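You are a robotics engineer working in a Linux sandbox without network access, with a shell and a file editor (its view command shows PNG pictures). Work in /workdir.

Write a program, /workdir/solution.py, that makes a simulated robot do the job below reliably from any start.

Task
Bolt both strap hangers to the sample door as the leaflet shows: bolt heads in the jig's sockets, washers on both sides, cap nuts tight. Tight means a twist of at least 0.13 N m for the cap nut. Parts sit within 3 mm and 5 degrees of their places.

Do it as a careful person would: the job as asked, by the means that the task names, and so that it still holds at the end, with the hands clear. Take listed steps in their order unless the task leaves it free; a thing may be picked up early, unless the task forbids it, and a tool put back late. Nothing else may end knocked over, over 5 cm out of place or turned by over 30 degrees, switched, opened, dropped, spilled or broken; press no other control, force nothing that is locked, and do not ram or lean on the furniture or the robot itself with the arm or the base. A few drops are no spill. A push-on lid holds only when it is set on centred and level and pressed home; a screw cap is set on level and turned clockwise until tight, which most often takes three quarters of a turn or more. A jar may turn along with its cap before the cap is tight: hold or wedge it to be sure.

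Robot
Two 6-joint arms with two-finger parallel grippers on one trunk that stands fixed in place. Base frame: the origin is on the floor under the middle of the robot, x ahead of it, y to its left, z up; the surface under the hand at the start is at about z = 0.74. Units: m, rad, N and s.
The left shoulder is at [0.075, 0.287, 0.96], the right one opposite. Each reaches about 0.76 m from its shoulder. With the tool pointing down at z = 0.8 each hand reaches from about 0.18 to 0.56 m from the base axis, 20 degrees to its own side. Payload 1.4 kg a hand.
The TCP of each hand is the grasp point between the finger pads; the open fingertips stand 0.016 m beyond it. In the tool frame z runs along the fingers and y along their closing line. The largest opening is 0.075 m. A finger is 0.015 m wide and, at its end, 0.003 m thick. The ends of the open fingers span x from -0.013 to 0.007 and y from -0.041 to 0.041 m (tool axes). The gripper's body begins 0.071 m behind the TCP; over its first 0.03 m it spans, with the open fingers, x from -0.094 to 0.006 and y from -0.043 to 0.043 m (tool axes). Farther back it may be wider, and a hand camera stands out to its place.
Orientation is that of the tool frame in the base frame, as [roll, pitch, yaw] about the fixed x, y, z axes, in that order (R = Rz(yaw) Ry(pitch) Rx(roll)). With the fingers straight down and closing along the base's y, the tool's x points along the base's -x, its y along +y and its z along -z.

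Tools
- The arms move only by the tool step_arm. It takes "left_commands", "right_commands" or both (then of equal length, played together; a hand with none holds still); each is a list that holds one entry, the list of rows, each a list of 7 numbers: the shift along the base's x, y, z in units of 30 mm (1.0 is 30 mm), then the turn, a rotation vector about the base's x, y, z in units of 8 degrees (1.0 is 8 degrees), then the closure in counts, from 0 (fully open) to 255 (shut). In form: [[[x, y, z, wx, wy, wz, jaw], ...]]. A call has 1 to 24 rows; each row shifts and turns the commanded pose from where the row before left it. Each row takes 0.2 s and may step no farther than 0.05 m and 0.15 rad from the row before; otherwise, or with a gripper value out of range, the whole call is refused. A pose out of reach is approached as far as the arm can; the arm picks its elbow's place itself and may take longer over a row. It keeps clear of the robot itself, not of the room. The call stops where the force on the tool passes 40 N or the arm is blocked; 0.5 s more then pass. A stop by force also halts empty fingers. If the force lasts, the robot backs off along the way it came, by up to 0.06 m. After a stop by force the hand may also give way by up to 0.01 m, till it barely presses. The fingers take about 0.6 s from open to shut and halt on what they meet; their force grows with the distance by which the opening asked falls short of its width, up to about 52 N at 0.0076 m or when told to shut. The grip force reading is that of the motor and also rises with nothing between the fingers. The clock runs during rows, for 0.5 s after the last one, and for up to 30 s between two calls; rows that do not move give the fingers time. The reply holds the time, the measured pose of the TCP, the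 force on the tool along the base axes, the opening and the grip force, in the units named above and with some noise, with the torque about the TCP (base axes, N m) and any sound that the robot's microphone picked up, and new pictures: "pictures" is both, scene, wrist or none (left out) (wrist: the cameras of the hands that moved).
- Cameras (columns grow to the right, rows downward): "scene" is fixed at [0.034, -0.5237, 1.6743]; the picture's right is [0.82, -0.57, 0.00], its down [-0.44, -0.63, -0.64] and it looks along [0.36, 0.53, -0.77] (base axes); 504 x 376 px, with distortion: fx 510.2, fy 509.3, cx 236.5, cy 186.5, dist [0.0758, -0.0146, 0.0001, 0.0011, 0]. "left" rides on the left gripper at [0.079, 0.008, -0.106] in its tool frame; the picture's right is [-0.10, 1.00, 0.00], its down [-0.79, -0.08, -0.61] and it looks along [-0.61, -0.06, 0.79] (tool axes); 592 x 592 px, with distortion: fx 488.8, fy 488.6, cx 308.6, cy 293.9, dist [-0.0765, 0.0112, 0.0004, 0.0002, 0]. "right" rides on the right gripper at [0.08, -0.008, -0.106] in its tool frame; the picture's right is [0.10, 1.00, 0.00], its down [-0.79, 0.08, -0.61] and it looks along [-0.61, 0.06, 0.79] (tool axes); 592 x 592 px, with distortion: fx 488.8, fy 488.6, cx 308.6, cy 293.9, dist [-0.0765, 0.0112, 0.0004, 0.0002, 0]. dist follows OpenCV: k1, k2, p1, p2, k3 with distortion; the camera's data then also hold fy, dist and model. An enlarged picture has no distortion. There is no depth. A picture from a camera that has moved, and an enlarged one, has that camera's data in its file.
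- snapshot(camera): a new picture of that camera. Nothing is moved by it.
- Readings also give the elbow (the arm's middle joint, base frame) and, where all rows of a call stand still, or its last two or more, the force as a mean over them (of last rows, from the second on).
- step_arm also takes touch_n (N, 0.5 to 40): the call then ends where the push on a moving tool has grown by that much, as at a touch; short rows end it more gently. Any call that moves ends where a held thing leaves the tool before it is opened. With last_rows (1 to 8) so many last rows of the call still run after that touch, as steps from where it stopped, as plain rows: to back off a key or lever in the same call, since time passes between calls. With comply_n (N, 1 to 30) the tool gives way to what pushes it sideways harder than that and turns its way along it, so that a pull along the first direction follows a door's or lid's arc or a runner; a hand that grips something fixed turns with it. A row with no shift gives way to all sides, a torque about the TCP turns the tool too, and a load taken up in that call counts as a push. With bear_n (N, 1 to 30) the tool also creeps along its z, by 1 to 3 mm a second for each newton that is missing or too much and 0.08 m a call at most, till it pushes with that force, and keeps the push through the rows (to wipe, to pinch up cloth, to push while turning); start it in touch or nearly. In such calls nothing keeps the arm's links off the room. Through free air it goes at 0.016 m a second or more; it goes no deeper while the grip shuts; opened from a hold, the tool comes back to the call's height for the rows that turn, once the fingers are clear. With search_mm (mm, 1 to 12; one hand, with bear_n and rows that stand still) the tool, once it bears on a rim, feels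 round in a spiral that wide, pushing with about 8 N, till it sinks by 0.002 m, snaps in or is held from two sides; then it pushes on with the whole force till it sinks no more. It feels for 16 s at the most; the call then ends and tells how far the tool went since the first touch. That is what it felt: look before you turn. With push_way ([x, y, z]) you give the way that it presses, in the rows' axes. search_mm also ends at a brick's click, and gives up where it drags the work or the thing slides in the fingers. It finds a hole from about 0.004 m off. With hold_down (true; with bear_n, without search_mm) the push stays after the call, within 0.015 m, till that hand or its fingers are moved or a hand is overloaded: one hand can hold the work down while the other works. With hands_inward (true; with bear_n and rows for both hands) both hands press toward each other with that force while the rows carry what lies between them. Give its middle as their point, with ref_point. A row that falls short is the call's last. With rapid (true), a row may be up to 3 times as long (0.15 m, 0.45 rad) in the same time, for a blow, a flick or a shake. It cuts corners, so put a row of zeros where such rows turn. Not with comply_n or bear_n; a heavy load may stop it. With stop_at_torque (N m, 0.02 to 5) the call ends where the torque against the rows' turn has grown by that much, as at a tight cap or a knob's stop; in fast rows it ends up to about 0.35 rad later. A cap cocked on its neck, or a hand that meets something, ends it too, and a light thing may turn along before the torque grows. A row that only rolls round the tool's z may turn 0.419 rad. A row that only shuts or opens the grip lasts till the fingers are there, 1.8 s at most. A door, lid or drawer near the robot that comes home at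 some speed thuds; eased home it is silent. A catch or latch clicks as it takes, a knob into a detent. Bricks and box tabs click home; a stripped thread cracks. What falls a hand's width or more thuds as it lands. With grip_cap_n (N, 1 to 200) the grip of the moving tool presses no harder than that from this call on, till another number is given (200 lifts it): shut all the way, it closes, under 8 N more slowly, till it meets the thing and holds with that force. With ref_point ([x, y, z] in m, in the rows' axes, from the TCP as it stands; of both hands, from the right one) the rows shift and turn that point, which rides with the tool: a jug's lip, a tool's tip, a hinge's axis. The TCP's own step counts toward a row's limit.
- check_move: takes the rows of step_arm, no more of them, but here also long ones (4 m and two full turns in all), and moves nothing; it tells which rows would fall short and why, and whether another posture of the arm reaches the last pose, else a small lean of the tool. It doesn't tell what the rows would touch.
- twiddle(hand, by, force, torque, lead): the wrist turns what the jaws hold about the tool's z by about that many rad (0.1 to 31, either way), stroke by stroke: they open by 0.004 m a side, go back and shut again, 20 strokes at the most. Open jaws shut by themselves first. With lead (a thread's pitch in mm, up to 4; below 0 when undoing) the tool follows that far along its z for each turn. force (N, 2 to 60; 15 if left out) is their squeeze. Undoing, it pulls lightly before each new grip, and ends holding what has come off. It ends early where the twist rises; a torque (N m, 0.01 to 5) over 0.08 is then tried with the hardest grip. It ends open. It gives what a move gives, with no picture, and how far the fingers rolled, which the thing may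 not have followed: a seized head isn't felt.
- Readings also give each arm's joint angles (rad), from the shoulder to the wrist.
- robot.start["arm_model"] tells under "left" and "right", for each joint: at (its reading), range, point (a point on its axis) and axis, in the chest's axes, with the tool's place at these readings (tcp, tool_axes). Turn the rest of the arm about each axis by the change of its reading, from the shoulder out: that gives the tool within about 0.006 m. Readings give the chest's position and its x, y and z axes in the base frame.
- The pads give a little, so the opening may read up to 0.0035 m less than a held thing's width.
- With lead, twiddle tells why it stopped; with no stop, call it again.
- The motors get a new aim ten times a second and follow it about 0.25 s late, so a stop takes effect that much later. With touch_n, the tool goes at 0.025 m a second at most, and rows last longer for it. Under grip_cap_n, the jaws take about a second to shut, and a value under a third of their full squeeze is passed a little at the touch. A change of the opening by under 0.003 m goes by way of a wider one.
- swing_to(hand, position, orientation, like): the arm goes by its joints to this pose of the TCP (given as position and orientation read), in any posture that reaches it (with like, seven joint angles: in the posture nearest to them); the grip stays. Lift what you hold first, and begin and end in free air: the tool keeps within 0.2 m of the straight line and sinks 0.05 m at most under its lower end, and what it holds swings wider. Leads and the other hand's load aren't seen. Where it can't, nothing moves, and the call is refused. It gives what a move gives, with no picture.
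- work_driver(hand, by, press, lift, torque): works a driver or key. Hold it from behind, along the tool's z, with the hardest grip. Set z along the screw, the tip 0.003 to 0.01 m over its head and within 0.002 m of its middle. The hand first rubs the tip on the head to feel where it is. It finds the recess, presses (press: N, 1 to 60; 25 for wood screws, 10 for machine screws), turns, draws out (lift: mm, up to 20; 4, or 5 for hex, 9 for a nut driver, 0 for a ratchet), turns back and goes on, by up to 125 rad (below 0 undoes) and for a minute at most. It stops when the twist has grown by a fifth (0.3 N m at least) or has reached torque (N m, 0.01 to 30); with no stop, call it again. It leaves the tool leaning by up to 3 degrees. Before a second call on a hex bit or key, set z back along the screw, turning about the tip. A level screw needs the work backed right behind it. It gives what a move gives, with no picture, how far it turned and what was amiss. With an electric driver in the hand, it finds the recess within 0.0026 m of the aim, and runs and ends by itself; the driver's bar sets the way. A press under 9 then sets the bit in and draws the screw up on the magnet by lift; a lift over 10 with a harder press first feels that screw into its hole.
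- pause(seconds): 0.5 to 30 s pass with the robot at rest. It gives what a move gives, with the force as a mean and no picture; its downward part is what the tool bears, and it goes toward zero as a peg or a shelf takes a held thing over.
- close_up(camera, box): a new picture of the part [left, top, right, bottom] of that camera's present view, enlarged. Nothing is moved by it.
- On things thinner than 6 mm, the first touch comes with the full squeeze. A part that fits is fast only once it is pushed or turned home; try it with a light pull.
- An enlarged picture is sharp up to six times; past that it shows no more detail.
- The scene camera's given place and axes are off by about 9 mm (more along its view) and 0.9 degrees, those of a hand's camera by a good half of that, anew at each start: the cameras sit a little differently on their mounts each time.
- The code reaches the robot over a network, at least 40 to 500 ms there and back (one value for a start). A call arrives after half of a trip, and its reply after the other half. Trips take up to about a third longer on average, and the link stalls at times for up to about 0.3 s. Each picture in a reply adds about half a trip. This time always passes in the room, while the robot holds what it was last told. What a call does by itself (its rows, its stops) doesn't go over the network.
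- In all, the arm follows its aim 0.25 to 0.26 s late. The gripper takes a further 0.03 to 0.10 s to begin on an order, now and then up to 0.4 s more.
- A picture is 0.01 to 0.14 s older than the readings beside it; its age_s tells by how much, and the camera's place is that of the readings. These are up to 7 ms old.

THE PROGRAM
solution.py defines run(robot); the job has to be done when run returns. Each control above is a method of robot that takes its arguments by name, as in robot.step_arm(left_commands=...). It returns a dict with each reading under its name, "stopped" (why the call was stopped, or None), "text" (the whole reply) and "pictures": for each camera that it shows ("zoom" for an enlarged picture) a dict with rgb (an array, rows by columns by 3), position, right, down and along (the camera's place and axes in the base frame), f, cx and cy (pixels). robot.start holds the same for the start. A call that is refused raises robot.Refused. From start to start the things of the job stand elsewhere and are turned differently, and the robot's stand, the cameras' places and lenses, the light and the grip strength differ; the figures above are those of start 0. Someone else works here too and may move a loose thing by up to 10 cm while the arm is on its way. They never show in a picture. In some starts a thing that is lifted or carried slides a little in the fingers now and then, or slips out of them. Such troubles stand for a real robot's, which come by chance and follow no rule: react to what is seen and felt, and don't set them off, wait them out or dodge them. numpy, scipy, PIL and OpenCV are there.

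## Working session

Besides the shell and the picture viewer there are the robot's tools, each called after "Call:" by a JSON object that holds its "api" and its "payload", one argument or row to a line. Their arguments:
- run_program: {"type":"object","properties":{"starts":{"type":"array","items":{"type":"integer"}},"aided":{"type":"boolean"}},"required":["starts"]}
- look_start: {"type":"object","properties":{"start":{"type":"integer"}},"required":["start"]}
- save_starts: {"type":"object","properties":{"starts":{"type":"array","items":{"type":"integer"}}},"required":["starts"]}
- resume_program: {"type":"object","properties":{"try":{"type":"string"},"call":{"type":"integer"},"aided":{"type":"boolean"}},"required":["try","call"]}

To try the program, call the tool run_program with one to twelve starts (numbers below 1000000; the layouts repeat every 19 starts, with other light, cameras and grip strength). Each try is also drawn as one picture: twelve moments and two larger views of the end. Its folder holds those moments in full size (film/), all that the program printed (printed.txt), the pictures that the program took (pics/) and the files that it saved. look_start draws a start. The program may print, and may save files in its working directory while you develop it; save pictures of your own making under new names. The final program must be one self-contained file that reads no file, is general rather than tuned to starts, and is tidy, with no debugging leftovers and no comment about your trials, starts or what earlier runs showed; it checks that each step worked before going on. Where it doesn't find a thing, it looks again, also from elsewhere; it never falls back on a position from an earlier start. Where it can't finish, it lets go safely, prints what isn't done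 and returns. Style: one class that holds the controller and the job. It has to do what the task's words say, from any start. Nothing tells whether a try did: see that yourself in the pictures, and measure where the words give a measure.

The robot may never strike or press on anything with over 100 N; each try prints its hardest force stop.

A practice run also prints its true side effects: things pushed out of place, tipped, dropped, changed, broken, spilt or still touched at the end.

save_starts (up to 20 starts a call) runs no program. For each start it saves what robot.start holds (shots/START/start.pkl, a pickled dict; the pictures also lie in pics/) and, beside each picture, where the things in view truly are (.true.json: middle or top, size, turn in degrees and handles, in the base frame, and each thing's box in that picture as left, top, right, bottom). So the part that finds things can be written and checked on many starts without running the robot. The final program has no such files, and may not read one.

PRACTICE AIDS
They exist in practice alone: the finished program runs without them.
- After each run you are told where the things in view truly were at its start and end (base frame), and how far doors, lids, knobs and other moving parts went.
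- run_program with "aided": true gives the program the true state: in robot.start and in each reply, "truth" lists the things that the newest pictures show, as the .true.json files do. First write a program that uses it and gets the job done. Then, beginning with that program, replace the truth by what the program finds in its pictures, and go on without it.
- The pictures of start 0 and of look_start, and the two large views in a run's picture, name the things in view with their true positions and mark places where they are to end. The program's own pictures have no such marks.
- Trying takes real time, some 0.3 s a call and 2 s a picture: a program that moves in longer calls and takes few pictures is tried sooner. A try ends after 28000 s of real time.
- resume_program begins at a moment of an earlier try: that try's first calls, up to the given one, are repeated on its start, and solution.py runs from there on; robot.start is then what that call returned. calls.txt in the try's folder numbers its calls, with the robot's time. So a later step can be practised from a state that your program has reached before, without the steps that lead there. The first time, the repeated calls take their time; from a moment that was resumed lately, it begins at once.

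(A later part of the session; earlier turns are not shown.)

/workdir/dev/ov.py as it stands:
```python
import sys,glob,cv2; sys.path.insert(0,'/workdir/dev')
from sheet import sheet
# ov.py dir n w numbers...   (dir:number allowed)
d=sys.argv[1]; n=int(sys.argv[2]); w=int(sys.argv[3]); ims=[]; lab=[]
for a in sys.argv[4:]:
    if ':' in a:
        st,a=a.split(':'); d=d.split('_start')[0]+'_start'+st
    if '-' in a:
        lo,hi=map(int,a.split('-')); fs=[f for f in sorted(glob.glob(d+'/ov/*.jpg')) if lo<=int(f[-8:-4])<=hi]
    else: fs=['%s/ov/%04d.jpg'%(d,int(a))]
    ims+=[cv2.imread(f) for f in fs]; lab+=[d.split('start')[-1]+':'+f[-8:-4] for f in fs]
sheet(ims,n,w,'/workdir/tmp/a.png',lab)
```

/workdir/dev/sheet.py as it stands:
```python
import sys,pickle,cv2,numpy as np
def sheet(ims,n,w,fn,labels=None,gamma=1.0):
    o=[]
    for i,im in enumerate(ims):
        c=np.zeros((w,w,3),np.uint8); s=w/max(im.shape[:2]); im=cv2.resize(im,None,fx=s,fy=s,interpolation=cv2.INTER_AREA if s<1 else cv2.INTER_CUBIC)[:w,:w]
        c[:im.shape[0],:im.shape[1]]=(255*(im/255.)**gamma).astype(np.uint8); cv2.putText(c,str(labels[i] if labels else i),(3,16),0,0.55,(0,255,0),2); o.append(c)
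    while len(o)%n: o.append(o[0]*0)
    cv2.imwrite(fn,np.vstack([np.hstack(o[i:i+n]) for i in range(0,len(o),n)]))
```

```bash
cd /workdir && cat src/c_control.py
```

```text
class HangerJob:
    """The estimate of the scene, the control of both arms, and the job itself."""

    def __init__(self, robot):
        self.robot = robot
        self.setbacks = RuntimeError, np.linalg.LinAlgError, robot.Refused
        self.covariance = np.zeros((0, 0))
        self.things, self.watcher = [], None
        self.left, self.right = self.new_arm("left", 1), self.new_arm("right", -1)
        self.overview = self.new_camera("scene", None, spread(7, 12, 0.7, 0.7))
        self.table = self.new_thing("table")
        self.assume(self.table, flat(z=TABLE_Z), np.zeros(6))
        self.jig, self.board, self.door = map(self.new_thing, ("jig", "board", "door"))
        self.hangers = [self.new_thing("hanger") for _ in range(2)]
        for kind, place in ON_BOARD:
            self.new_thing(kind).on_board = flat(*np.array(place) * MM)

    # ------------------------------------------------------------ the estimate

    def new_errors(self, spreads):
        first = len(self.covariance)
        self.covariance = np.pad(self.covariance, (0, len(spreads)))
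        self.covariance[first:, first:] = np.diag(spreads ** 2)
        return slice(first, first + len(spreads))

    def new_thing(self, kind, solids=()):
        thing = Record(slot=self.new_errors(np.zeros(6)), kind=kind, solids=SHAPES.get(kind, solids),
                       pose=None, last=None, holder=None, on_board=None, place=None, run=None,
                       searches=0, tries=[], fitted=False)
        self.things.append(thing)
        return thing

    def new_camera(self, name, arm, spreads):
        camera = self.new_thing(name)
        camera.lens = read_picture(self.robot.start["pictures"][name])
        camera.mount = camera.lens.read
        if arm:
            model = self.robot.start["arm_model"][name]
            axes = Rotation.from_matrix(np.transpose(model["tool_axes"])).as_matrix()
            camera.mount = inverse(raised(pose(model["tcp"], axes), arm.base[2, 3])) @ camera.lens.read
        self.attach(camera, arm, camera.mount, spreads)
        return camera

    def new_arm(self, name, side):
        arm = Record(name=name, side=side, base=flat(0.06, 0.3 * side, 0.96), held=None, load=NO_LOAD,
                     slot=self.new_errors(ERROR_SPREADS), errors=np.zeros(len(ERROR_SPREADS)),
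                     slack=np.zeros(6), stiction=np.zeros((2, 6)), opening=WIDE_OPEN, gap=WIDE_OPEN)
        arm.errors[SAG] = USUAL_SAG
        arm.rest = grip_pose((0.27, 0.36 * side, 0.95), 0, 0)
        arm.joints = self.joints_in(self.robot.start, arm)
        arm.aim = chain(arm.base, arm.joints)[0]
        arm.camera = self.new_camera(name, arm, spread(4.5, 5.5, 0.45, 0.45))
        arm.fingers = [self.new_thing("finger", finger(way)) for way in (-1, 1)]
        self.attach(self.new_thing("hand", HAND), arm, np.eye(4), np.zeros(6))
        self.set_fingers(arm)
        return arm

    def attach(self, thing, holder, T, spreads):
        """Gives a thing a pose on its holder, with an error of its own."""
        thing.pose, thing.holder = T, holder
        self.covariance[thing.slot] = self.covariance[:, thing.slot] = 0
        self.doubt(thing, spreads)

    def doubt(self, thing, spreads, about=np.eye(4)):
        """Adds to the error of a thing's pose, about a frame on the thing."""
        self.covariance[thing.slot, thing.slot] += twist_map(about) * spreads ** 2 @ twist_map(about).T

    def assume(self, thing, T, spreads, like=None, holder=None):
        """Takes a thing to be at T, as wrongly as another thing and by the spreads on top of that."""
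        tool, tool_effect = self.locate_tool(holder)
        rows = twist_map(inverse(T)) @ ((self.locate(like)[1] if like else 0) - tool_effect)
        shared = rows @ self.covariance
        self.covariance[thing.slot], self.covariance[:, thing.slot] = shared, shared.T
        self.covariance[thing.slot, thing.slot] = shared @ rows.T + np.diag(spreads ** 2)
        thing.pose, thing.holder = inverse(tool) @ T, holder

    def set_fingers(self, arm):
        for thing, way in zip(arm.fingers, (-1, 1)):
            self.attach(thing, arm, flat(y=way * arm.gap / 2), spread(0.25, 0.25, 0.25, 0.25))

    def true_chain(self, arm, joints):
        """Where the tool and the joints truly are, by the estimate, when the joints read so."""
        errors = arm.errors
        sag = errors[SAG] * gravity_torques(arm.base, joints, arm.load)
        tool, frames = chain(arm.base @ pose(*errors[BASE].reshape(2, 3)),
                             joints + arm.slack + errors[OFFSET] + errors[PLAY] + sag)
        return tool @ pose(*(errors[WRIST] + errors[DRIFT]).reshape(2, 3)), frames

    def locate_tool(self, arm):
        """The tool's pose and its motion for each error; the base frame's where there is no arm."""
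        effect = np.zeros((6, len(self.covariance)))
        if arm is None:
            return np.eye(4), effect
        tool, frames = self.true_chain(arm, arm.joints)
        turns = jacobian(frames, np.zeros(3))
        effect[:, arm.slot] = np.c_[turns, turns, turns * gravity_torques(arm.base, arm.joints, arm.load),
                                    twist_map(arm.base), twist_map(tool), twist_map(tool)]
        return tool, effect

    def locate(self, thing):
        tool, effect = self.locate_tool(thing.holder)
        effect[:, thing.slot] = twist_map(tool @ thing.pose)
        return tool @ thing.pose, effect

    def tool(self, arm):
        return self.true_chain(arm, arm.joints)[0]

    def where(self, thing):
        return self.tool(thing.holder) @ thing.pose if thing.holder else thing.pose

    def correct(self, change):
        for arm in (self.left, self.right):
            arm.errors = arm.errors + change[arm.slot]
        for thing in self.things:
            if thing.pose is not None:
                thing.pose = thing.pose @ pose(*change[thing.slot].reshape(2, 3))

    def belief(self):
        return (self.covariance.copy(), self.left.errors, self.right.errors,
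                [(thing.pose, thing.holder) for thing in self.things])

    def restore(self, belief):
        self.covariance, self.left.errors, self.right.errors = belief[0].copy(), belief[1], belief[2]
        for thing, state in zip(self.things, belief[3]):
            thing.pose, thing.holder = state

    def age(self, arm, steps):
        """Follows the joints' backlash through a motion, and forgets the errors that don't last."""
        for step in steps:
            arm.slack = np.clip(arm.slack - step, -BACKLASH, BACKLASH)
        travel = np.abs(steps).sum(0)
        kept = np.ones(len(ERROR_SPREADS))
        kept[PLAY] = np.exp(-(travel + 0.05 * travel.sum()) / (10 * MRAD))
        kept[DRIFT] = np.exp(-norm(travel) / 0.6)
        arm.errors = arm.errors * kept
        self.covariance[arm.slot] *= kept[:, None]
        self.covariance[:, arm.slot] *= kept
        self.covariance[arm.slot, arm.slot] += np.diag((1 - kept ** 2) * ERROR_SPREADS ** 2)

    # ------------------------------------------------------------ seeing

    def photograph(self, camera, point=None, width=None):
        """A picture, enlarged so that it shows that width around a point if one is given."""
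        lens, zoom = camera.lens, 1
        if width:
            seen = apply(inverse(self.where(camera)), point)
            zoom = min(6, lens.size.min() * seen[2] / (width * lens.focal[0]))
        if zoom > 1.2:
            half = lens.size / zoom / 2
            middle = np.clip(project(lens, seen), half, lens.size - half)
            corners = [float(v) for v in np.r_[middle - half, middle + half]]
            data = self.robot.close_up(camera=camera.kind, box=corners)["pictures"]["zoom"]
        else:
            data = self.robot.snapshot(camera=camera.kind)["pictures"][camera.kind]
        picture = read_picture(data)
        picture.camera, arm = camera, camera.holder
        if arm:
            arm.joints = refined(arm.base, arm.joints, picture.read @ inverse(camera.mount), 0.15 * MRAD)
        return picture

    def scene(self, camera, group=()):
        """All known things as the camera has them, those of the group first."""
        view = inverse(self.where(camera))
        others = [t for t in self.things if t.solids and t.pose is not None and t not in group]
        return bodies(view, [(thing, self.where(thing)) for thing in [*group, *others]], len(group))

    def match(self, picture, group, slack=25, needed=0.4, fewest=8):
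        """Corrects the estimate by a group's edges if the needed share shows; gives the surplus, or 0."""
        before, camera = self.belief(), picture.camera
        marks = outline(picture, self.scene(camera, group))
        group = [thing for index, thing in enumerate(group) if (marks.owner == index).sum() >= 8]
        total = np.zeros(len(self.covariance))
        for reach in (0, 8, 4):
            marks = outline(picture, self.scene(camera, group))
            if len(marks.owner) < (fewest if reach else 8):
                surplus = 0.0
                break
            view, view_effect = self.locate(camera)
            effect = np.concatenate([twist_map(inverse(view)) @ (self.locate(t)[1] - view_effect) for t in group])
            gain = self.covariance @ effect.T
            covariance = effect @ gain
            blocks = {i: slice(6 * i, 6 * i + 6) for i in np.unique(marks.owner)}
            for index, block in blocks.items():
                covariance[block, block] += match_limits(picture, marks.points[marks.owner == index])
            if reach:
                edges, widths = edge_candidates(picture, marks, reach), np.geomspace(reach / 2, reach / 6, 6)
            else:
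                block = blocks[np.bincount(marks.owner).argmax()]
                motion = rough_match(picture, marks, covariance[block, block], slack)
                offsets = (marks.across * (marks.motion @ motion)).sum(1)[:, None]
                edges, widths = (offsets, np.ones_like(offsets)), (100, 20, 5, 2)
            pull, information, weights = fine_match(marks, *edges, covariance, effect @ total, widths)
            self.correct(gain @ pull - total)
            total, surplus = gain @ pull, (weights - needed).sum()
            picture.marks, picture.weights = marks, weights  # DEV
        if surplus <= 0:
            self.restore(before)
            return 0.0
        self.covariance -= gain @ np.linalg.solve(np.eye(len(pull)) + information @ covariance, information @ gain.T)
        self.covariance = (self.covariance + self.covariance.T) / 2
        return surplus

    def standing(self):
        return [thing for thing in self.things if thing.solids and thing.pose is not None and not thing.holder]

    def take_bearings(self, picture, without=()):
        """Matches the hand's own fingers and all that stands still."""
        if picture.camera.holder:
            self.match(picture, picture.camera.holder.fingers)
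        self.match(picture, [thing for thing in self.standing() if thing not in without], slack=40, needed=0.3)

    def look(self, camera, *group, at=None, width=None):
        """Takes a picture and tells whether the group shows near where it should be."""
        picture = self.photograph(camera, at, width)
        self.take_bearings(picture, group)
        return bool(group) and self.match(picture, group) > 0

    def best_guess(self, picture, group, guesses, slack, needed, fewest=8, least=0.0):
        """Keeps the best matching of several guesses at the group's poses, favouring the earlier ones."""
        before = best = self.belief()
        most = 0.0
        for guess in guesses:
            self.restore(before)
            guess()
            surplus = self.match(picture, group, slack, needed, fewest)
            if surplus > max(1.15 * most, least):
                best, most = self.belief(), surplus
        self.restore(best)
        return most

    def heights(self, points, without=None):
        """How high the things that stand still reach, over or under each point."""
        eye = pose((0.5, 0, 100), TOOL_DOWN)
        rays = apply(inverse(eye), points.reshape(-1, 3))
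        scene = bodies(inverse(eye), [(thing, thing.pose) for thing in self.standing() if thing is not without])
        return eye[2, 3] - cast(scene, rays / rays[:, 2:])[0].reshape(points.shape[:-1])

    def poses_on(self, picture, thing, centre, radius, lies, uneven=6 * MM):
        """Scored poses, each one of the lies shifted on the level of the centre, at which a thing seems to show."""
        size = max(norm(apply(lie, piece.corners)[:, :2]).max() for piece in thing.solids for lie in lies)
        cell, height = np.clip(size / 45, 1 * MM, 3 * MM), FACE_HEIGHTS[thing.kind] * MM
        view = inverse(self.where(picture.camera))

        def pixels_around(middle, half):
            points = grid(middle, half, cell)
            return points, project(picture, apply(view, points + height * UP))

        def drawn(scene, pixels):
            _, colour, owner = cast(scene, rays_through(picture, pixels.reshape(-1, 2)))
            return colour.reshape(*pixels.shape[:2], 3), owner.reshape(pixels.shape[:2])

        points, pixels = pixels_around(centre, radius + size)
        known = [body for body in self.scene(picture.camera) if body.kind in ROBOT_PARTS + SMALL_PARTS]
        valid = in_frame(picture, pixels) & (drawn(known, pixels)[1] < 0)
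        allowed = (norm(points - centre) < radius) & (np.abs(self.heights(points) - centre[2]) < uneven)
        if not (valid & allowed).any():
            return []
        middle = points[valid & allowed].mean(0)
        for other in self.things:
            if other.kind == thing.kind and other is not thing and other.pose is not None:
                allowed &= norm(points[..., :2] - self.where(other)[:2, 3]) > np.clip(size / 3, 15 * MM, None)
        image = relief(sample(cv2.GaussianBlur(picture.rgb, (0, 0), 1), pixels), valid, 0.3 * size / cell + 4)
        pixels, found = pixels_around(middle, 1.15 * size + 25 * MM)[1], []
        for lie in lies:
            T = shifted(lie, middle)
            placed = [(self.table, flat(z=centre[2])), (thing, T)] + [(t, T @ at) for t, at in self.riders(thing)]
            colour = drawn(bodies(view, placed), pixels)[0]
            pattern = relief(colour, np.ones(colour.shape[:2], bool), 0.3 * size / cell + 4)
            score = likeness(image, valid, cv2.GaussianBlur(pattern, (0, 0), 1)) * allowed
            peaks = (score == cv2.dilate(score, np.ones((11, 11)))) & (score > 0.25)
            found += [(value, shifted(lie, point)) for value, point in zip(score[peaks], points[peaks])]
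        return ranked(found)

    def likely_poses(self, picture, thing, centre, radius, yaw, askew):
        """Scored poses for a thing on the bench near a centre; one that may lie askew may lie on other things."""
        found = []
        for support in self.standing() if askew else [self.table]:
            for height in SHELVES.get(support.kind, ()):
                level = np.r_[centre[:2], support.pose[2, 3] + height * MM]
                for rest, turns in RESTS[thing.kind]:
                    lies = [flat(yaw=yaw + angle * DEG) @ rest for angle in turns]
                    found += apart(self.poses_on(picture, thing, level, radius, lies), 18 * MM, 6)
        return found

    def settled(self, camera, part, score, T):
        """Shifts a small part's pose along the line of sight onto what bears it; if it would topple, it scores less."""
        centre = apply(T, CENTRES[part.kind] * UP)
        corners = np.concatenate([piece.edges[::3, 0] for piece in part.solids])
        corners = apply(T, np.r_[corners, corners[::2] * (0.6, 0.6, 1)])
        sight = centre - self.where(camera)[:3, 3]
        shifts = np.outer(TABLE_Z - corners[:, 2].min() + np.arange(52) * MM, sight / sight[2])
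        points = corners + shifts[:, None]
        gaps = points[..., 2] - self.heights(points)
        along = (corners - centre)[:, :2] @ (T[:2, 2] + 1e-6)
        misfit = sum(np.abs(gaps[:, side > 0.4 * side.max()].min(1)) for side in (along, -along))
        return score - misfit.min() / (40 * MM), shifted(T, shifts[misfit.argmin()])

    def riders(self, thing):
        """The parts that are still on the board, and their places on it."""
        return [(part, part.on_board) for part in self.things if thing is self.board and part.on_board is not None]

    def find(self, picture, thing, centre, radius, yaw, askew=0.0):
        """Searches a picture for a thing within a radius of the centre, and tells whether it is there."""
        def lay(T):
            self.assume(thing, T, spread(0, 0, 0.08 + askew, 0.08 + askew))
            self.doubt(thing, spread(40, 0.15 + min(3 * askew, 4), 0, 10), inverse(T) @ flat(*T[:3, 3]))
            for part, at in self.riders(thing):
                self.assume(part, T @ at, spread(0.5, 0.1, 0.2, 0.1), like=thing)

        guesses = [partial(lay, T) for _, T in self.likely_poses(picture, thing, centre, radius, yaw, askew)]
        group = [thing] + [part for part, _ in self.riders(thing)]
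        return self.best_guess(picture, group, guesses, slack=8, needed=0.52, fewest=45, least=5) > 0

    def find_small(self, picture, part, spot):
        """Searches an enlarged picture for a small part that lies near a spot in whatever way."""
        def lay(T):
            self.assume(part, T, spread(0, 0, 0, 10))
            self.doubt(part, spread(40, 2.5, 4 if is_askew(part, T) else 2, 10),
                       inverse(T) @ pose(apply(T, CENTRES[part.kind] * UP)))

        lies = [flat(yaw=angle * DEG) @ rest for rest, turns in RESTS[part.kind] + LEANS[part.kind] for angle in turns]
        found = self.poses_on(picture, part, spot - FACE_HEIGHTS[part.kind] * MM * UP, 30 * MM, lies, np.inf)
        upright = [self.settled(picture.camera, part, *pair)[1] for pair in found if not is_askew(part, pair[1])]
        found = ranked(self.settled(picture.camera, part, *pair) for pair in found[:80])
        self.found = found[:10]  # DEV
        poses = [T for score, T in found[:40] if score > max(found[0][0] - 0.11, 0.35)]
        guesses = [partial(lay, T) for T in upright[:1] + poses]
        return bool(poses) and self.best_guess(picture, [part], guesses, 8, share_to_show(part, poses[0]), 26, 3) > 0

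    # ------------------------------------------------------------ moving

    @staticmethod
    def joints_in(reply, arm):
        angles = np.array(reply[arm.name + "_joint angles"])[[0, 1, 3, 4, 5, 6]] - (0, 0, 0, 0, np.pi / 2, 0)
        joints = angles * np.array([-arm.side, 1, 1, 1, -arm.side, -arm.side])
        read = pose(reply[arm.name + "_position"],
                    Rotation.from_euler("xyz", reply[arm.name + "_orientation"]).as_matrix())
        return refined(arm.base, joints, read, 0.4 * MRAD)

    def friction(self, arm, joints):
        """The aim at which the joints rest with no push either way, and the lead that moves them."""
        tool, frames = self.true_chain(arm, joints)
        own = gravity_torques(arm.base, joints, NO_LOAD)
        carried = -jacobian(frames, apply(tool, arm.load[1]))[2] * arm.load[0]
        return joints - DROOP_PER_LOAD * own - carried / STIFFNESS, LEAD + LEAD_PER_LOAD * np.abs(own + carried)

    def play(self, arm, aims, openings=None, steps=None, **options):
        """Sends the joints' aims, one a row, and takes in the readings."""
        openings, before = [arm.opening] * len(aims) if openings is None else openings, arm.joints
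        for first in range(0, len(aims), 24):
            rows, aim = [], arm.aim
            for joints, opening in zip(aims[first:first + 24], openings[first:]):
                step = np.round(difference(chain(arm.base, joints)[0], aim) / ROW_GRAIN) * ROW_GRAIN
                rows.append(np.r_[step / ROW_UNITS, np.clip(255 * (1 - opening / WIDE_OPEN), 0, 255)].tolist())
                aim = advanced(aim, step)
            reply = self.robot.step_arm(**{arm.name + "_commands": [rows]}, rapid=True, **options)
            arm.aim, arm.aimed, arm.opening = aim, joints, opening
            arm.joints = self.joints_in(reply, arm)
            stop = reply["stopped"] or (np.abs(arm.aimed - arm.joints).max() > 0.2 and "it fell short")
            if stop:
                arm.aim, arm.aimed = chain(arm.base, arm.joints)[0], arm.joints
                break
        self.reply = reply  # DEV
        self.age(arm, [arm.joints - before] if steps is None or stop else steps)
        if abs(reply[arm.name + "_finger_gap"] - arm.gap) > 0.25 * MM:
            arm.gap = reply[arm.name + "_finger_gap"]
            self.set_fingers(arm)
        if stop and not reply["stopped"]:
            self.swing(arm, arm.aim)
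        if stop and "stop_at_torque" not in options:
            raise RuntimeError(f"the {arm.name} arm was stopped: {stop}")
        return reply

    def swing(self, arm, goal):
        """Goes to a pose as read; from then on the arm's aim is known exactly."""
        angles = Rotation.from_matrix(goal[:3, :3]).as_euler("xyz")
        reply = self.robot.swing_to(hand=arm.name, position=goal[:3, 3].tolist(), orientation=angles.tolist())
        joints = self.joints_in(reply, arm)
        self.age(arm, [joints - arm.joints])
        arm.joints, arm.aimed, arm.aim = joints, joints, goal
        return reply

    def solve(self, arm, goal, joints):
        for _ in range(25):
            moved = np.clip(joints + joint_step(*self.true_chain(arm, joints), goal), LOWEST, HIGHEST)
            if np.abs(moved - joints).max() < 0.1 * MRAD:
                break
            joints = moved
        return moved

    def follow(self, arm, poses, opening=None, **options):
        """Takes the tool through poses, a row each, with every joint's aim leading it by its friction."""
        path = [arm.joints]
        for goal in poses:
            joints = self.solve(arm, goal, path[-1])
            path += list(np.linspace(path[-1], joints, int(np.abs(joints - path[-1]).max() / 0.2) + 2)[1:])
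        steps, aims = np.diff(path, axis=0), []
        if opening is not None:
            arm.opening, aims = opening, [arm.aimed]
        for joints, step in zip(path[1:], steps):
            rest, lead = self.friction(arm, joints)
            aims.append(rest + lead * np.clip(step / (0.2 * MRAD), -1, 1))
        self.last_path = path  # DEV
        return self.play(arm, aims + [aims[-1], aims[-1], rest], steps=steps, **options)

    def move(self, arm, *goals, pace=1.0, **options):
        """Straight lines to each goal in turn, starting and ending softly."""
        poses = [self.tool(arm)]
        for goal in goals:
            start, way = poses[-1], difference(goal, poses[-1])
            rows = int(max(norm(way[:3]) / 0.035, norm(way[3:]) / 0.1) / pace) + 2
            poses += [advanced(start, way * share) for share in eased(rows)]
        return self.follow(arm, poses[1:], **options)

    def pulse(self, arm, turns):
        """Turns joints by a little: by a short push past their friction, or else by a held one."""
        rest, lead = self.friction(arm, arm.joints)
        before, ways, sizes = arm.joints, np.sign(turns), np.abs(turns)
        learnt = (ways > 0).astype(int), np.arange(6)
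        lead = lead + arm.stiction[learnt]
        short = sizes < 9 * MRAD
        pushes = [] if short.all() else [np.where(short, 0, lead + push) for push in ramp(sizes)[:-1]]
        pushes.append(lead + np.where(short, PULSE_START + sizes / PULSE_GAIN, sizes))
        self.play(arm, [rest + ways * push for push in pushes] + [rest + np.where(short, 0, turns)])
        lacking = np.clip(sizes - ways * (arm.joints - before), -4 * MRAD, 4 * MRAD)
        arm.stiction[learnt] += np.where(short, 0.2 / PULSE_GAIN, 0.5) * lacking
        arm.stiction = np.clip(arm.stiction, -8 * MRAD, 14 * MRAD)

    def sinking(self, arm, point):
        """How a point on the tool moves for each metre that the shoulder alone lowers it."""
        way = jacobian(self.true_chain(arm, arm.joints)[1], point)[:, 1]
        return way / -way[2]

    def trim(self, arm, on_tool, goal, tolerance, tries=10):
        """Pulses a pose on the tool to the line along which the shoulder would lower it to the goal."""
        for count in range(tries + 1):
            tool, frames = self.true_chain(arm, arm.joints)
            T = tool @ on_tool
            measure = np.eye(6)
            measure[:2, 2] = self.sinking(arm, T[:3, 3])[:2]
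            measure /= tolerance[:, None]
            miss = measure @ difference(goal, T)
            if max(norm(miss[:2]), np.abs(miss).max()) < 1 or count == tries:
                return count
            self.pulse(arm, cheapest_turns(measure @ jacobian(frames, T[:3, 3]), miss))

    def lower(self, arm, depth):
        """Lowers the tool by the shoulder alone, so that it presses only lightly on what it meets.

        Where the tool stays short, the push is tried a little harder.
        """
        tool, frames = self.true_chain(arm, arm.joints)
        lever, way = -jacobian(frames, tool[:3, 3])[2, 1], np.sign(depth) * np.eye(6)[1]
        rest, lead = self.friction(arm, arm.joints)
        start, whole, done = arm.joints, abs(depth) / lever, 0.0
        for extra in np.array([0, 5, 10]) * MRAD:
            self.play(arm, [rest + way * (done + lead + extra + push) for push in ramp(whole - done)]
                      + [rest + way * whole])
            done = way @ (arm.joints - start)
            if (whole - done) * lever < 1.8 * MM:
                break

    def set_jaws(self, arm, opening, rows=3, **options):
        """Moves the fingers, while the arm's aim comes round to what its load asks for."""
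        aims = np.linspace(arm.aimed, self.friction(arm, arm.joints)[0], rows + 1)
        openings = np.linspace(arm.opening, opening, rows + 1)
        self.play(arm, [*aims[1:], aims[-1]], [*openings[1:], opening], **options)
```

```bash
cd /workdir && cat src/dev.py | head -150; cat dev/lg.sh; ls runs | tail -8
```

```text
import os, pickle, time, traceback
cv2.setNumThreads(1)
np.set_printoptions(precision=2, suppress=True, linewidth=200)
try:
    import threadpoolctl; threadpoolctl.threadpool_limits(1)
except Exception:
    pass


def overlay(picture, drawn, s=1.5):
    im = cv2.resize((255 * (np.clip(picture.rgb, 0, 255) / 255) ** 0.65).astype(np.uint8)[:, :, ::-1], None, fx=s, fy=s, interpolation=cv2.INTER_CUBIC)
    for marks, weights in drawn:
        for p, w in zip(marks.pixels, weights):
            cv2.circle(im, tuple(np.round(((p + .5) * s - .5) * 16).astype(int).tolist()), 22, (0, 255, 0) if w > .5 else (0, 0, 255), -1, cv2.LINE_AA, 4)
    return im if picture.camera.holder is None else im[::-1, ::-1]


class Dev(HangerJob):
    quiet = False

    def __init__(self, robot):
        self.calls, self.clock, self.moves, self.shown, self.truth = 0, 0.0, [], None, []
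        os.makedirs('ov', exist_ok=True); self.usual = set()
        super().__init__(robot)
        for c in (self.left.camera, self.right.camera, self.overview): c.lens.rgb = None

    def note(self, *a):
        with open('log.txt', 'a') as f:
            print('%d %.0fs' % (self.calls, self.clock), *a, file=f)

    def __getstate__(self):
        return {k: v for k, v in vars(self).items() if k not in ('robot', 'moves', 'shown', 'reply', 'setbacks') and not callable(v)}

    def checkpoint(self, name):
        pickle.dump(self.__getstate__(), open('ck_%s.pkl' % name, 'wb')); self.note('CHECKPOINT', name)
        pickle.dump(self.moves, open('moves.pkl', 'wb'))

    def flush(self):
        if self.shown is not None:
            p = self.shown
            drawn = []
            sc = self.scene(p.camera, [t for t in self.things if t.solids and t.pose is not None and (t.holder is None or t.holder is p.camera.holder or t.kind not in ('finger',))])
            m = outline(p, sc)
            if len(m.owner):
                o, st = edge_candidates(p, m, 4)
                drawn = [(m, ((np.abs(o) < np.maximum(1.5, 0.2 * m.scale)[:, None]) & (st > .3)).any(1))]
            cv2.imwrite('ov/%04d.jpg' % p.number, overlay(p, drawn))
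            self.note('  pic', p.number, p.camera.kind, 'f%.0f' % p.focal[0], ' '.join(p.results))
            self.shown = None

    def photograph(self, camera, point=None, width=None):
        self.flush()
        p = super().photograph(camera, point, width)
        self.calls += 1
        p.number, p.results = self.calls, []
        rgb, p.rgb = p.rgb, cv2.imencode('.png', np.clip(p.rgb + .5, 0, 255).astype(np.uint8))[1]
        pickle.dump((self.__getstate__(), p), open('ov/%04d.pkl' % p.number, 'wb'))
        p.rgb = rgb
        self.shown = p
        return p

    def match(self, picture, group, *a, **k):
        before = inverse(self.where(picture.camera)) @ self.where(group[0]) if group else None
        picture.weights = np.zeros(1)
        share = super().match(picture, group, *a, **k)
        text = '%s:%.2f' % (group[0].kind if group else '-', picture.weights.mean())
        if len(group) == 1 and share:
            text += str(difference(inverse(self.where(picture.camera)) @ self.where(group[0]), before)[:3].round(4) / MM).replace(' ', ',').replace(',,', ',')
        if not share:
            text += '(no)'
        picture.results.append(text)
        return share

    def play(self, arm, aims, openings=None, steps=None, **options):
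        self.flush()
        before = arm.joints
        self.calls += (len(aims) + 23) // 24
        kind = traceback.extract_stack(limit=2)[0].name
        try:
            reply = super().play(arm, aims, openings, steps, **options)
        except RuntimeError:
            self.note('TEXT', kind, len(aims), (aims[-1] - arm.joints) / MRAD, self.reply['text'].replace('\n', ' | ')[:1500])
            raise
        self.clock = reply['clock']
        self.moves.append(dict(call=self.calls, arm=arm.name, kind=kind, before=before, aims=np.array(aims), after=arm.joints, load=arm.load,
                               path=np.array(self.last_path) if kind == 'follow' else None, turns=getattr(self, 'turns', None), gap=arm.gap,
                               force=reply[arm.name + '_wrist_force'], torque=reply[arm.name + '_torque'], grip=reply[arm.name + '_finger_force']))
        extra = [l for l in reply['text'].split('\n') if not l.startswith(('clock', 'left', 'right', 'chest')) and l not in self.usual]
        if self.calls < 5: self.usual.update(extra)
        if kind == 'follow':
            self.note('  move', arm.name, len(aims), 'miss mrad', (arm.joints - self.last_path[-1]) / MRAD, 'mm', difference(chain(arm.base, arm.joints)[0], chain(arm.base, self.last_path[-1])[0])[:3] / MM, *extra)
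        elif kind == 'pulse':
            self.note('  pulse', np.round(self.turns / MRAD, 1), '->', np.round((arm.joints - before) / MRAD, 1), *extra)
        else:
            self.note(' ', kind, np.round((arm.joints - before) / MRAD, 1), 'gap %.1f' % (arm.gap / MM), 'grip', reply[arm.name + '_finger_force'], *extra)
        return reply

    def swing(self, arm, goal):
        self.flush(); self.calls += 1
        r = super().swing(arm, goal)
        self.note('swing', arm.name, difference(chain(arm.base, arm.joints)[0], goal) / MM, r['stopped'])
        return r

    def pulse(self, arm, turns):
        self.turns = turns
        super().pulse(arm, turns)

    def trim(self, arm, on_tool, goal, tolerance, *a, **k):
        first = difference(goal, self.tool(arm) @ on_tool) / spread(1, 1, 1, 1)
        n = super().trim(arm, on_tool, goal, tolerance, *a, **k)
        self.note(' trim', n, np.round(first, 1), '->', np.round(difference(goal, self.tool(arm) @ on_tool) / spread(1, 1, 1, 1), 1))
        return n

    def lower(self, arm, depth, *a, **k):
        z = self.tool(arm)[2, 3]
        super().lower(arm, depth, *a, **k)
        self.note(' lower %.1f got %.1f' % (depth / MM, (z - self.tool(arm)[2, 3]) / MM))

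    def lift(self, arm, part, *a, **k):
        super().lift(arm, part, *a, **k)
        self.note(' in hand', part.pose[:3, 3] / MM, 'tilt %.1f' % (tilt_of(self.where(part)) / DEG), 'tip', apply(inverse(part.pose), FINGERTIP) / MM)

    def assign(self, kind, place):
        step = next(i for i, (k, ps) in enumerate(STEPS) if any(p is place for p in ps))
        if step and place is STEPS[step][1][0]: self.checkpoint('step%d' % (step - 1))
        return super().assign(kind, place)

    def seek(self, thing, *a, **k):
        super().seek(thing, *a, **k)
        self.note('FOUND', thing.kind, thing.pose[:3, 3] / MM, 'tilt %.0f' % (tilt_of(thing.pose) / DEG))

    def report(self):
        for t in [self.jig, self.board, self.door, *self.hangers]:
            self.note(t.kind, None if t.pose is None else (self.where(t)[:3, 3] / MM, round(yaw_of(self.where(t)) / DEG, 1)))
        for arm in (self.left, self.right):
            self.note(arm.name, 'offset', arm.errors[OFFSET] / MRAD, 'sag', arm.errors[SAG] / MRAD, 'base', arm.errors[BASE] / MM, 'mount', difference(arm.camera.pose, arm.camera.mount) / MM)


def run(robot):
    start = int(os.getcwd().rstrip('/').split('start')[-1].split('_')[0])
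    job = Dev(robot)
    t0 = time.time()
    space = dict(globals())
    exec(open('/workdir/src/scenario.py').read(), space)
    try:
        space['scenario'](job, start)
    except Exception:
        job.note('FAILED', traceback.format_exc()); print(traceback.format_exc()[-100:])
    job.flush(); job.report(); job.checkpoint('end')
    print('calls', job.calls, 'clock', job.clock, 'real %.0f' % (time.time() - t0), 'cpu %.0f' % time.process_time())
#!/bin/bash
# lg.sh run lo hi
awk -v a=$2 -v b=$3 '$1>=a && $1<=b' /workdir/runs/$1/log.txt | sed 's/np.float64//g; s/np.True_/T/g; s/np.False_/F/g; s/\(\.[0-9][0-9]\)[0-9]\{5,\}/\1/g; s/  */ /g; s/miss mrad \[[^]]*\]//' | cut -c1-${4:-150}
021_start1007
021_start1010
022_start1004
022_start1008
022_start1009
022_start1012
022_start1013
022_start1017
```

```bash
cd /workdir && grep -nE "SETBACK|RETRIEVE|SIGHTED|FOUND|DROP|DONE|PICK|GAVE" runs/022_start1017/log.txt | cut -c1-200; echo; grep -nE "SETBACK|RETRIEVE|SIGHTED|FOUND|DROP|DONE|PICK|GAVE" runs/022_start1012/log.txt | cut -c1-200
```

```text
23:15 43s PICK right bolt [ 585.43 -311.41  748.01] -1 24
39:26 66s DROP bolt lift [ 539.24 -306.86  760.05]
41:27 68s SETBACK dropped for practice
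49:35 81s SIGHTED [ 533.08 -306.81  757.61] 1 0.54
53:38 112s FOUND bolt [ 535.59 -307.19  752.36] tilt 0
55:38 112s PICK right bolt [ 535.59 -307.19  752.36] -1 24
90:62 152s DONE bolt
91:62 152s PICK right washer [ 524.95 -294.93  761.05] 1 24
94:64 157s SETBACK a washer is not where it was
105:74 172s SIGHTED [ 522.16 -290.75  758.85] 40 0.71
109:77 182s FOUND washer [ 522.02 -291.03  760.02] tilt 43
110:77 182s RETRIEVE 6.9 room 8.4
113:78 188s PICK right washer [ 522.02 -291.03  760.02] -51 35
140:100 234s SIGHTED [331.98  26.12 740.42] 0 0.85
144:103 240s FOUND washer [331.84  25.91 740.45] tilt 0
145:103 240s PICK right washer [331.84  25.91 740.45] 50 24
162:115 266s DROP washer edge [410.32   2.47 756.  ]
164:116 267s SETBACK dropped for practice
178:130 297s SIGHTED [404.92   2.6  746.84] 34 0.60
183:134 311s FOUND washer [404.91   2.82 747.03] tilt 33
184:134 311s RETRIEVE 5.6 room 4.7
185:134 311s PICK left washer [404.91   2.82 747.03] -1 45
189:137 323s SETBACK a washer is not where it was
198:145 336s SIGHTED [404.96   2.54 746.79] 34 0.59
203:149 351s FOUND washer [404.74   2.73 747.14] tilt 34
204:149 351s RETRIEVE 5.3 room 4.4
205:149 351s PICK left washer [404.74   2.73 747.14] -2 45
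209:152 362s SETBACK a washer is not where it was
224:166 393s SIGHTED [403.98   1.59 748.17] 20 0.55
228:169 404s FOUND washer [405.49   3.94 744.  ] tilt 23
229:169 404s RETRIEVE -0.5 room -1.7
232:170 411s PICK right washer [405.49   3.94 744.  ] 51 35
236:173 415s SETBACK the right arm was stopped: stopped in row 4 (right hand): the force on the tool passed its limit at 40 N (the readings are from after the stop); the commanded pose is now the meas
244:181 430s SIGHTED [401.86   0.76 751.84] 31 0.56
248:184 441s FOUND washer [402.59   1.14 749.01] tilt 32
249:184 441s RETRIEVE 4.8 room 3.8
250:184 441s PICK left washer [402.59   1.14 749.01] -9 45
254:187 452s SETBACK a washer is not where it was
274:206 496s SIGHTED [403.73   1.99 746.93] 34 0.59
279:210 510s FOUND washer [403.44   2.01 746.98] tilt 34
280:210 510s RETRIEVE 5.0 room 4.1
281:210 510s PICK left washer [403.44   2.01 746.98] -2 45
285:213 522s SETBACK a washer is not where it was
300:227 552s SIGHTED [403.58   1.98 747.07] 34 0.58
305:231 567s FOUND washer [403.77   1.53 746.74] tilt 33
306:231 567s RETRIEVE 4.0 room 3.0
309:232 573s PICK right washer [403.77   1.53 746.74] 6 45
313:236 581s SETBACK a washer is not where it was
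323:245 598s SIGHTED [403.77   1.65 746.93] 34 0.60
328:249 612s FOUND washer [403.59   1.62 747.05] tilt 34
329:249 612s RETRIEVE 2.3 room 4.3
332:250 619s PICK right washer [403.59   1.62 747.05] 1 45
334:252 624s SETBACK a washer is not where it was
363:280 690s SIGHTED [403.64   2.1  746.94] 34 0.60
368:284 704s FOUND washer [403.47   1.97 746.9 ] tilt 34
369:284 704s RETRIEVE 3.2 room 2.1
370:284 704s PICK left washer [403.47   1.97 746.9 ] -2 35
396:302 743s PICK right washer [327.58  34.3  741.43] 51 24
426:323 783s DONE washer
427:323 783s PICK right nut [ 418.88 -266.26  751.79] 5 24
444:335 813s DROP nut side [345.08  16.72 762.89]
446:336 815s SETBACK dropped for practice
454:344 829s SIGHTED [307.07  52.42 748.61] 90 0.73
458:347 846s FOUND nut [306.77  51.76 748.72] tilt 88
459:347 846s RETRIEVE 5.9 room 14.0
462:348 853s PICK right nut [306.77  51.76 748.72] 136 35
492:375 910s SIGHTED [329.45  31.48 740.27] 1 0.81
496:378 918s FOUND nut [329.62  31.58 740.01] tilt 1
497:378 918s PICK right nut [329.62  31.58 740.01] 51 24
526:398 955s DONE nut

23:15 37s PICK right bolt [ 555.17 -267.33  748.05] 4 36
48:33 61s DROP bolt lift [ 558.06 -263.54  774.24]
50:34 62s SETBACK dropped for practice
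58:42 73s SIGHTED [ 562.05 -283.06  761.85] 113 0.57
62:45 104s FOUND bolt [ 562.12 -283.07  760.79] tilt 113
63:45 104s RETRIEVE 4.2 room 4.4
66:46 108s PICK right bolt [ 562.12 -283.07  760.79] 60 45
95:68 147s SIGHTED [358.95  49.05 744.81] 91 0.78
100:72 166s FOUND bolt [357.9   50.17 746.74] tilt 93
101:72 166s RETRIEVE 6.7 room 46.2
104:73 172s PICK right bolt [357.9   50.17 746.74] 49 45
136:99 218s SIGHTED [331.88  30.12 741.38] 1 0.81
140:102 233s FOUND bolt [332.12  30.53 740.76] tilt 0
141:102 233s PICK right bolt [332.12  30.53 740.76] 51 36
177:127 266s DONE bolt
179:127 266s PICK right washer [ 497.4  -273.42  760.9 ] 3 33
203:143 289s DROP washer mid [ 563.05 -104.38  855.87]
205:144 290s SETBACK dropped for practice
264:203 414s GAVE UP a washer is not to be found
271:207 429s PICK right nut [ 388.42 -283.81  751.72] 3 36
290:220 451s DROP nut mid [ 515.82 -128.24  807.57]
292:221 452s SETBACK dropped for practice
300:229 462s SIGHTED [ 509.96 -127.91  752.14] 1 0.79
304:232 483s FOUND nut [ 510.59 -127.91  751.75] tilt 1
306:232 483s PICK right nut [ 510.59 -127.91  751.75] 21 36
335:252 515s DONE nut
```

```bash
cd /workdir && python dev/ov.py runs/022_start1017 3 600 134 137 152 187 236 252 && cp tmp/a.png tmp/a1.png; dev/lg.sh 022_start1017 130 138 200;  dev/lg.sh 022_start1017 62 80 200; ls runs/022_start1012/ov | grep jpg | awk -F. '$1>=144 && $1<=203' | tr '\n' ' '; dev/lg.sh 022_start1012 143 170 160
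```

```text
130 297s SIGHTED [404.92 2.6 746.84] 34 0.60
130 297s pic 130 left f2906 finger:0.74 table:0.82 washer:0.27(no) washer:0.70[,0.1,-0.2,-0.5] washer:0.90[-0.,-0.7,-0.,] washer:0.79[,0.4,-0.4,-1.7] washer:0.89[-0.6,-0.4,0.4] washer:0.79[,0.1,-0.2,-
131 306s move left 10  mm [-0.23 0.15 0.51]
132 311s move right 20  mm [-0.11 -0.6 0.92]
133 311s pic 133 right f489 finger:0.88 table:0.86
134 311s FOUND washer [404.91 2.82 747.03] tilt 33
134 311s RETRIEVE 5.6 room 4.7
134 311s PICK left washer [404.91 2.82 747.03] -1 45
134 311s pic 134 right f2609 finger:0.00(no) table:0.88 washer:0.91[,0.2,0.2,-0.1]
135 318s move right 20  mm [ 0.44 -0.16 0.43]
136 323s move left 19  mm [-1.35 0.39 -2.54]
137 323s SETBACK a washer is not where it was
137 323s pic 137 left f627 finger:0.69 table:0.85 washer:0.22(no)
138 325s set_jaws [ 0.5 0. -0.3 0.4 -0.5 0.8] gap 51.0 grip 0.1
62 152s RESULT bolt [(39.72), False] [-0.18 0.04 -0.01 0. -0.05 -4.65]
62 152s DONE bolt
62 152s PICK right washer [ 524.95 -294.93 761.05] 1 24
62 152s pic 62 right f976 finger:0.87 table:0.84 bolt:0.79[,0.2,-0.1,-0.1]
63 157s move right 18  mm [-1.32 -2.11 -1.89]
64 157s SETBACK a washer is not where it was
64 157s pic 64 right f622 finger:0.80 table:0.86 washer:0.25(no)
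65 160s set_jaws [ 0.8 -1.6 0.6 -1.1 0.3 -0.9] gap 75.0 grip 0.0
66 160s swing left [-0.6 -0.19 -0.67 -0.92 2.79 0.01] None
67 163s set_jaws [-0.4 -0.5 -0.5 0. 1.2 0.7] gap 57.1 grip 0.0
68 166s move right 10  mm [-0.22 0.05 0.17]
69 166s swing right [-1.77 -0.01 -2.2 -0.24 8.52 0.26] None
70 169s move right 10  mm [0.22 0.21 1.42]
71 169s pic 71 right f489 finger:0.89 table:0.85 board:0.90[,0.,-0.,-0.]
72 172s move right 6  mm [ 0.07 -0.5 -1.9 ]
73 172s pic 73 right f489 finger:0.90 table:0.85
74 172s SIGHTED [ 522.16 -290.75 758.85] 40 0.71
74 172s pic 74 right f2510 finger:0.00(no) table:0.88 washer:0.28(no) washer:0.89[-0.2,-0.8,-0.1] washer:0.81[,0.6,-1.3,0.4] washer:0.90[,0.6,-0.8,-0.1] washer:0.68(no) washer:0.28(no) washer:0.75[0.1
75 182s move right 12  mm [ 0.05 -0.33 1. ]
76 182s pic 76 right f489 finger:0.88 table:0.81
77 182s FOUND washer [ 522.02 -291.03 760.02] tilt 43
77 182s RETRIEVE 6.9 room 8.4
77 182s pic 77 right f2535 finger:0.00(no) table:0.83 washer:0.90[,0.7,0.5,-1.3]
78 188s move right 13  mm [-1.99 1.27 -0.41]
78 188s PICK right washer [ 522.02 -291.03 760.02] -51 35
79 192s move right 18  mm [-0.48 1.09 -1.93]
80 192s pic 80 right f598 finger:0.80 table:0.86 washer:0.91[-0.2,0.1,-0.,]
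0150.jpg 0151.jpg 0152.jpg 0153.jpg 0155.jpg 0156.jpg 0157.jpg 0158.jpg 0159.jpg 0161.jpg 0162.jpg 0163.jpg 0164.jpg 0165.jpg 0167.jpg 0168.jpg 0169.jpg 0170.jpg 0171.jpg 0173.jpg 0174.jpg 0175.jpg 0176.jpg 0177.jpg 0179.jpg 0180.jpg 0181.jpg 0182.jpg 0183.jpg 0186.jpg 0187.jpg 0188.jpg 0189.jpg 0190.jpg 0193.jpg 0194.jpg 0195.jpg 0196.jpg 0197.jpg 0199.jpg 0200.jpg 0201.jpg 0202.jpg 0203.jpg 143 289s move right 13  mm [-2.51 1.02 0.35]
143 289s DROP washer mid [ 563.05 -104.38 855.87]
144 290s set_jaws [ 1.3 -0.2 -0. 0.2 0.2 0.2] gap 49.9 grip 0.0 heard: thud
144 290s SETBACK dropped for practice
145 291s set_jaws [-0.4 2.2 -3.5 2.1 -0.2 -1.5] gap 75.0 grip 0.0
146 291s swing left [-0.44 -0.27 -0.65 -1.28 5.42 1.06] None
147 294s set_jaws [ 0.8 -0.1 -0.3 -0.4 0.6 -0.1] gap 65.9 grip 0.0
148 294s swing right [-1.55 -0.4 -2.95 -3.16 6.38 0.53] None
149 297s move right 10  mm [-0.53 -0.51 -0.62]
150 297s pic 150 right f489 finger:0.88 table:0.85
151 297s pic 151 right f2518 finger:0.00(no) table:0.84 washer:0.25(no) washer:0.25(no)
152 297s pic 152 right f2302 finger:0.00(no) table:0.78
153 297s pic 153 right f2182 finger:0.00(no) table:0.75
154 306s move right 6  mm [-1.01 -2.44 0.75]
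155 306s pic 155 right f489 finger:0.86 table:0.87
156 306s pic 156 right f2677 finger:0.50 table:0.82 washer:0.34(no) washer:0.34(no)
157 306s pic 157 right f2917 finger:0.00(no) table:0.81
158 306s pic 158 right f2558 finger:0.00(no) table:0.82 washer:0.36(no) washer:0.36(no)
159 306s pic 159 right f2783 finger:0.78 table:0.83 washer:0.33(no) washer:0.33(no)
160 321s move right 8  mm [ 0.15 -0.4 2.41]
161 321s pic 161 right f489 finger:0.86 table:0.82
162 321s pic 162 right f2840 finger:0.78 table:0.00(no) washer:0.23(no) washer:0.23(no) washer:0.86(no) washer:0.85(no) washer:0.84(no) washer:0.20(no) washer:0
163 321s pic 163 right f2300 finger:0.00(no) table:0.86
164 321s pic 164 right f2125 finger:0.00(no) table:0.81
165 321s pic 165 right f1967 finger:0.00(no) table:0.75
166 334s move right 10  mm [ 0.85 -0.73 2.33]
167 334s pic 167 right f489 finger:0.88 table:0.84
168 334s pic 168 right f2878 finger:0.00(no) table:0.82 washer:0.15(no) washer:0.15(no)
169 334s pic 169 right f1899 finger:0.00(no) table:0.71
170 334s pic 170 right f1807 finger:0.00(no) table:0.67
```

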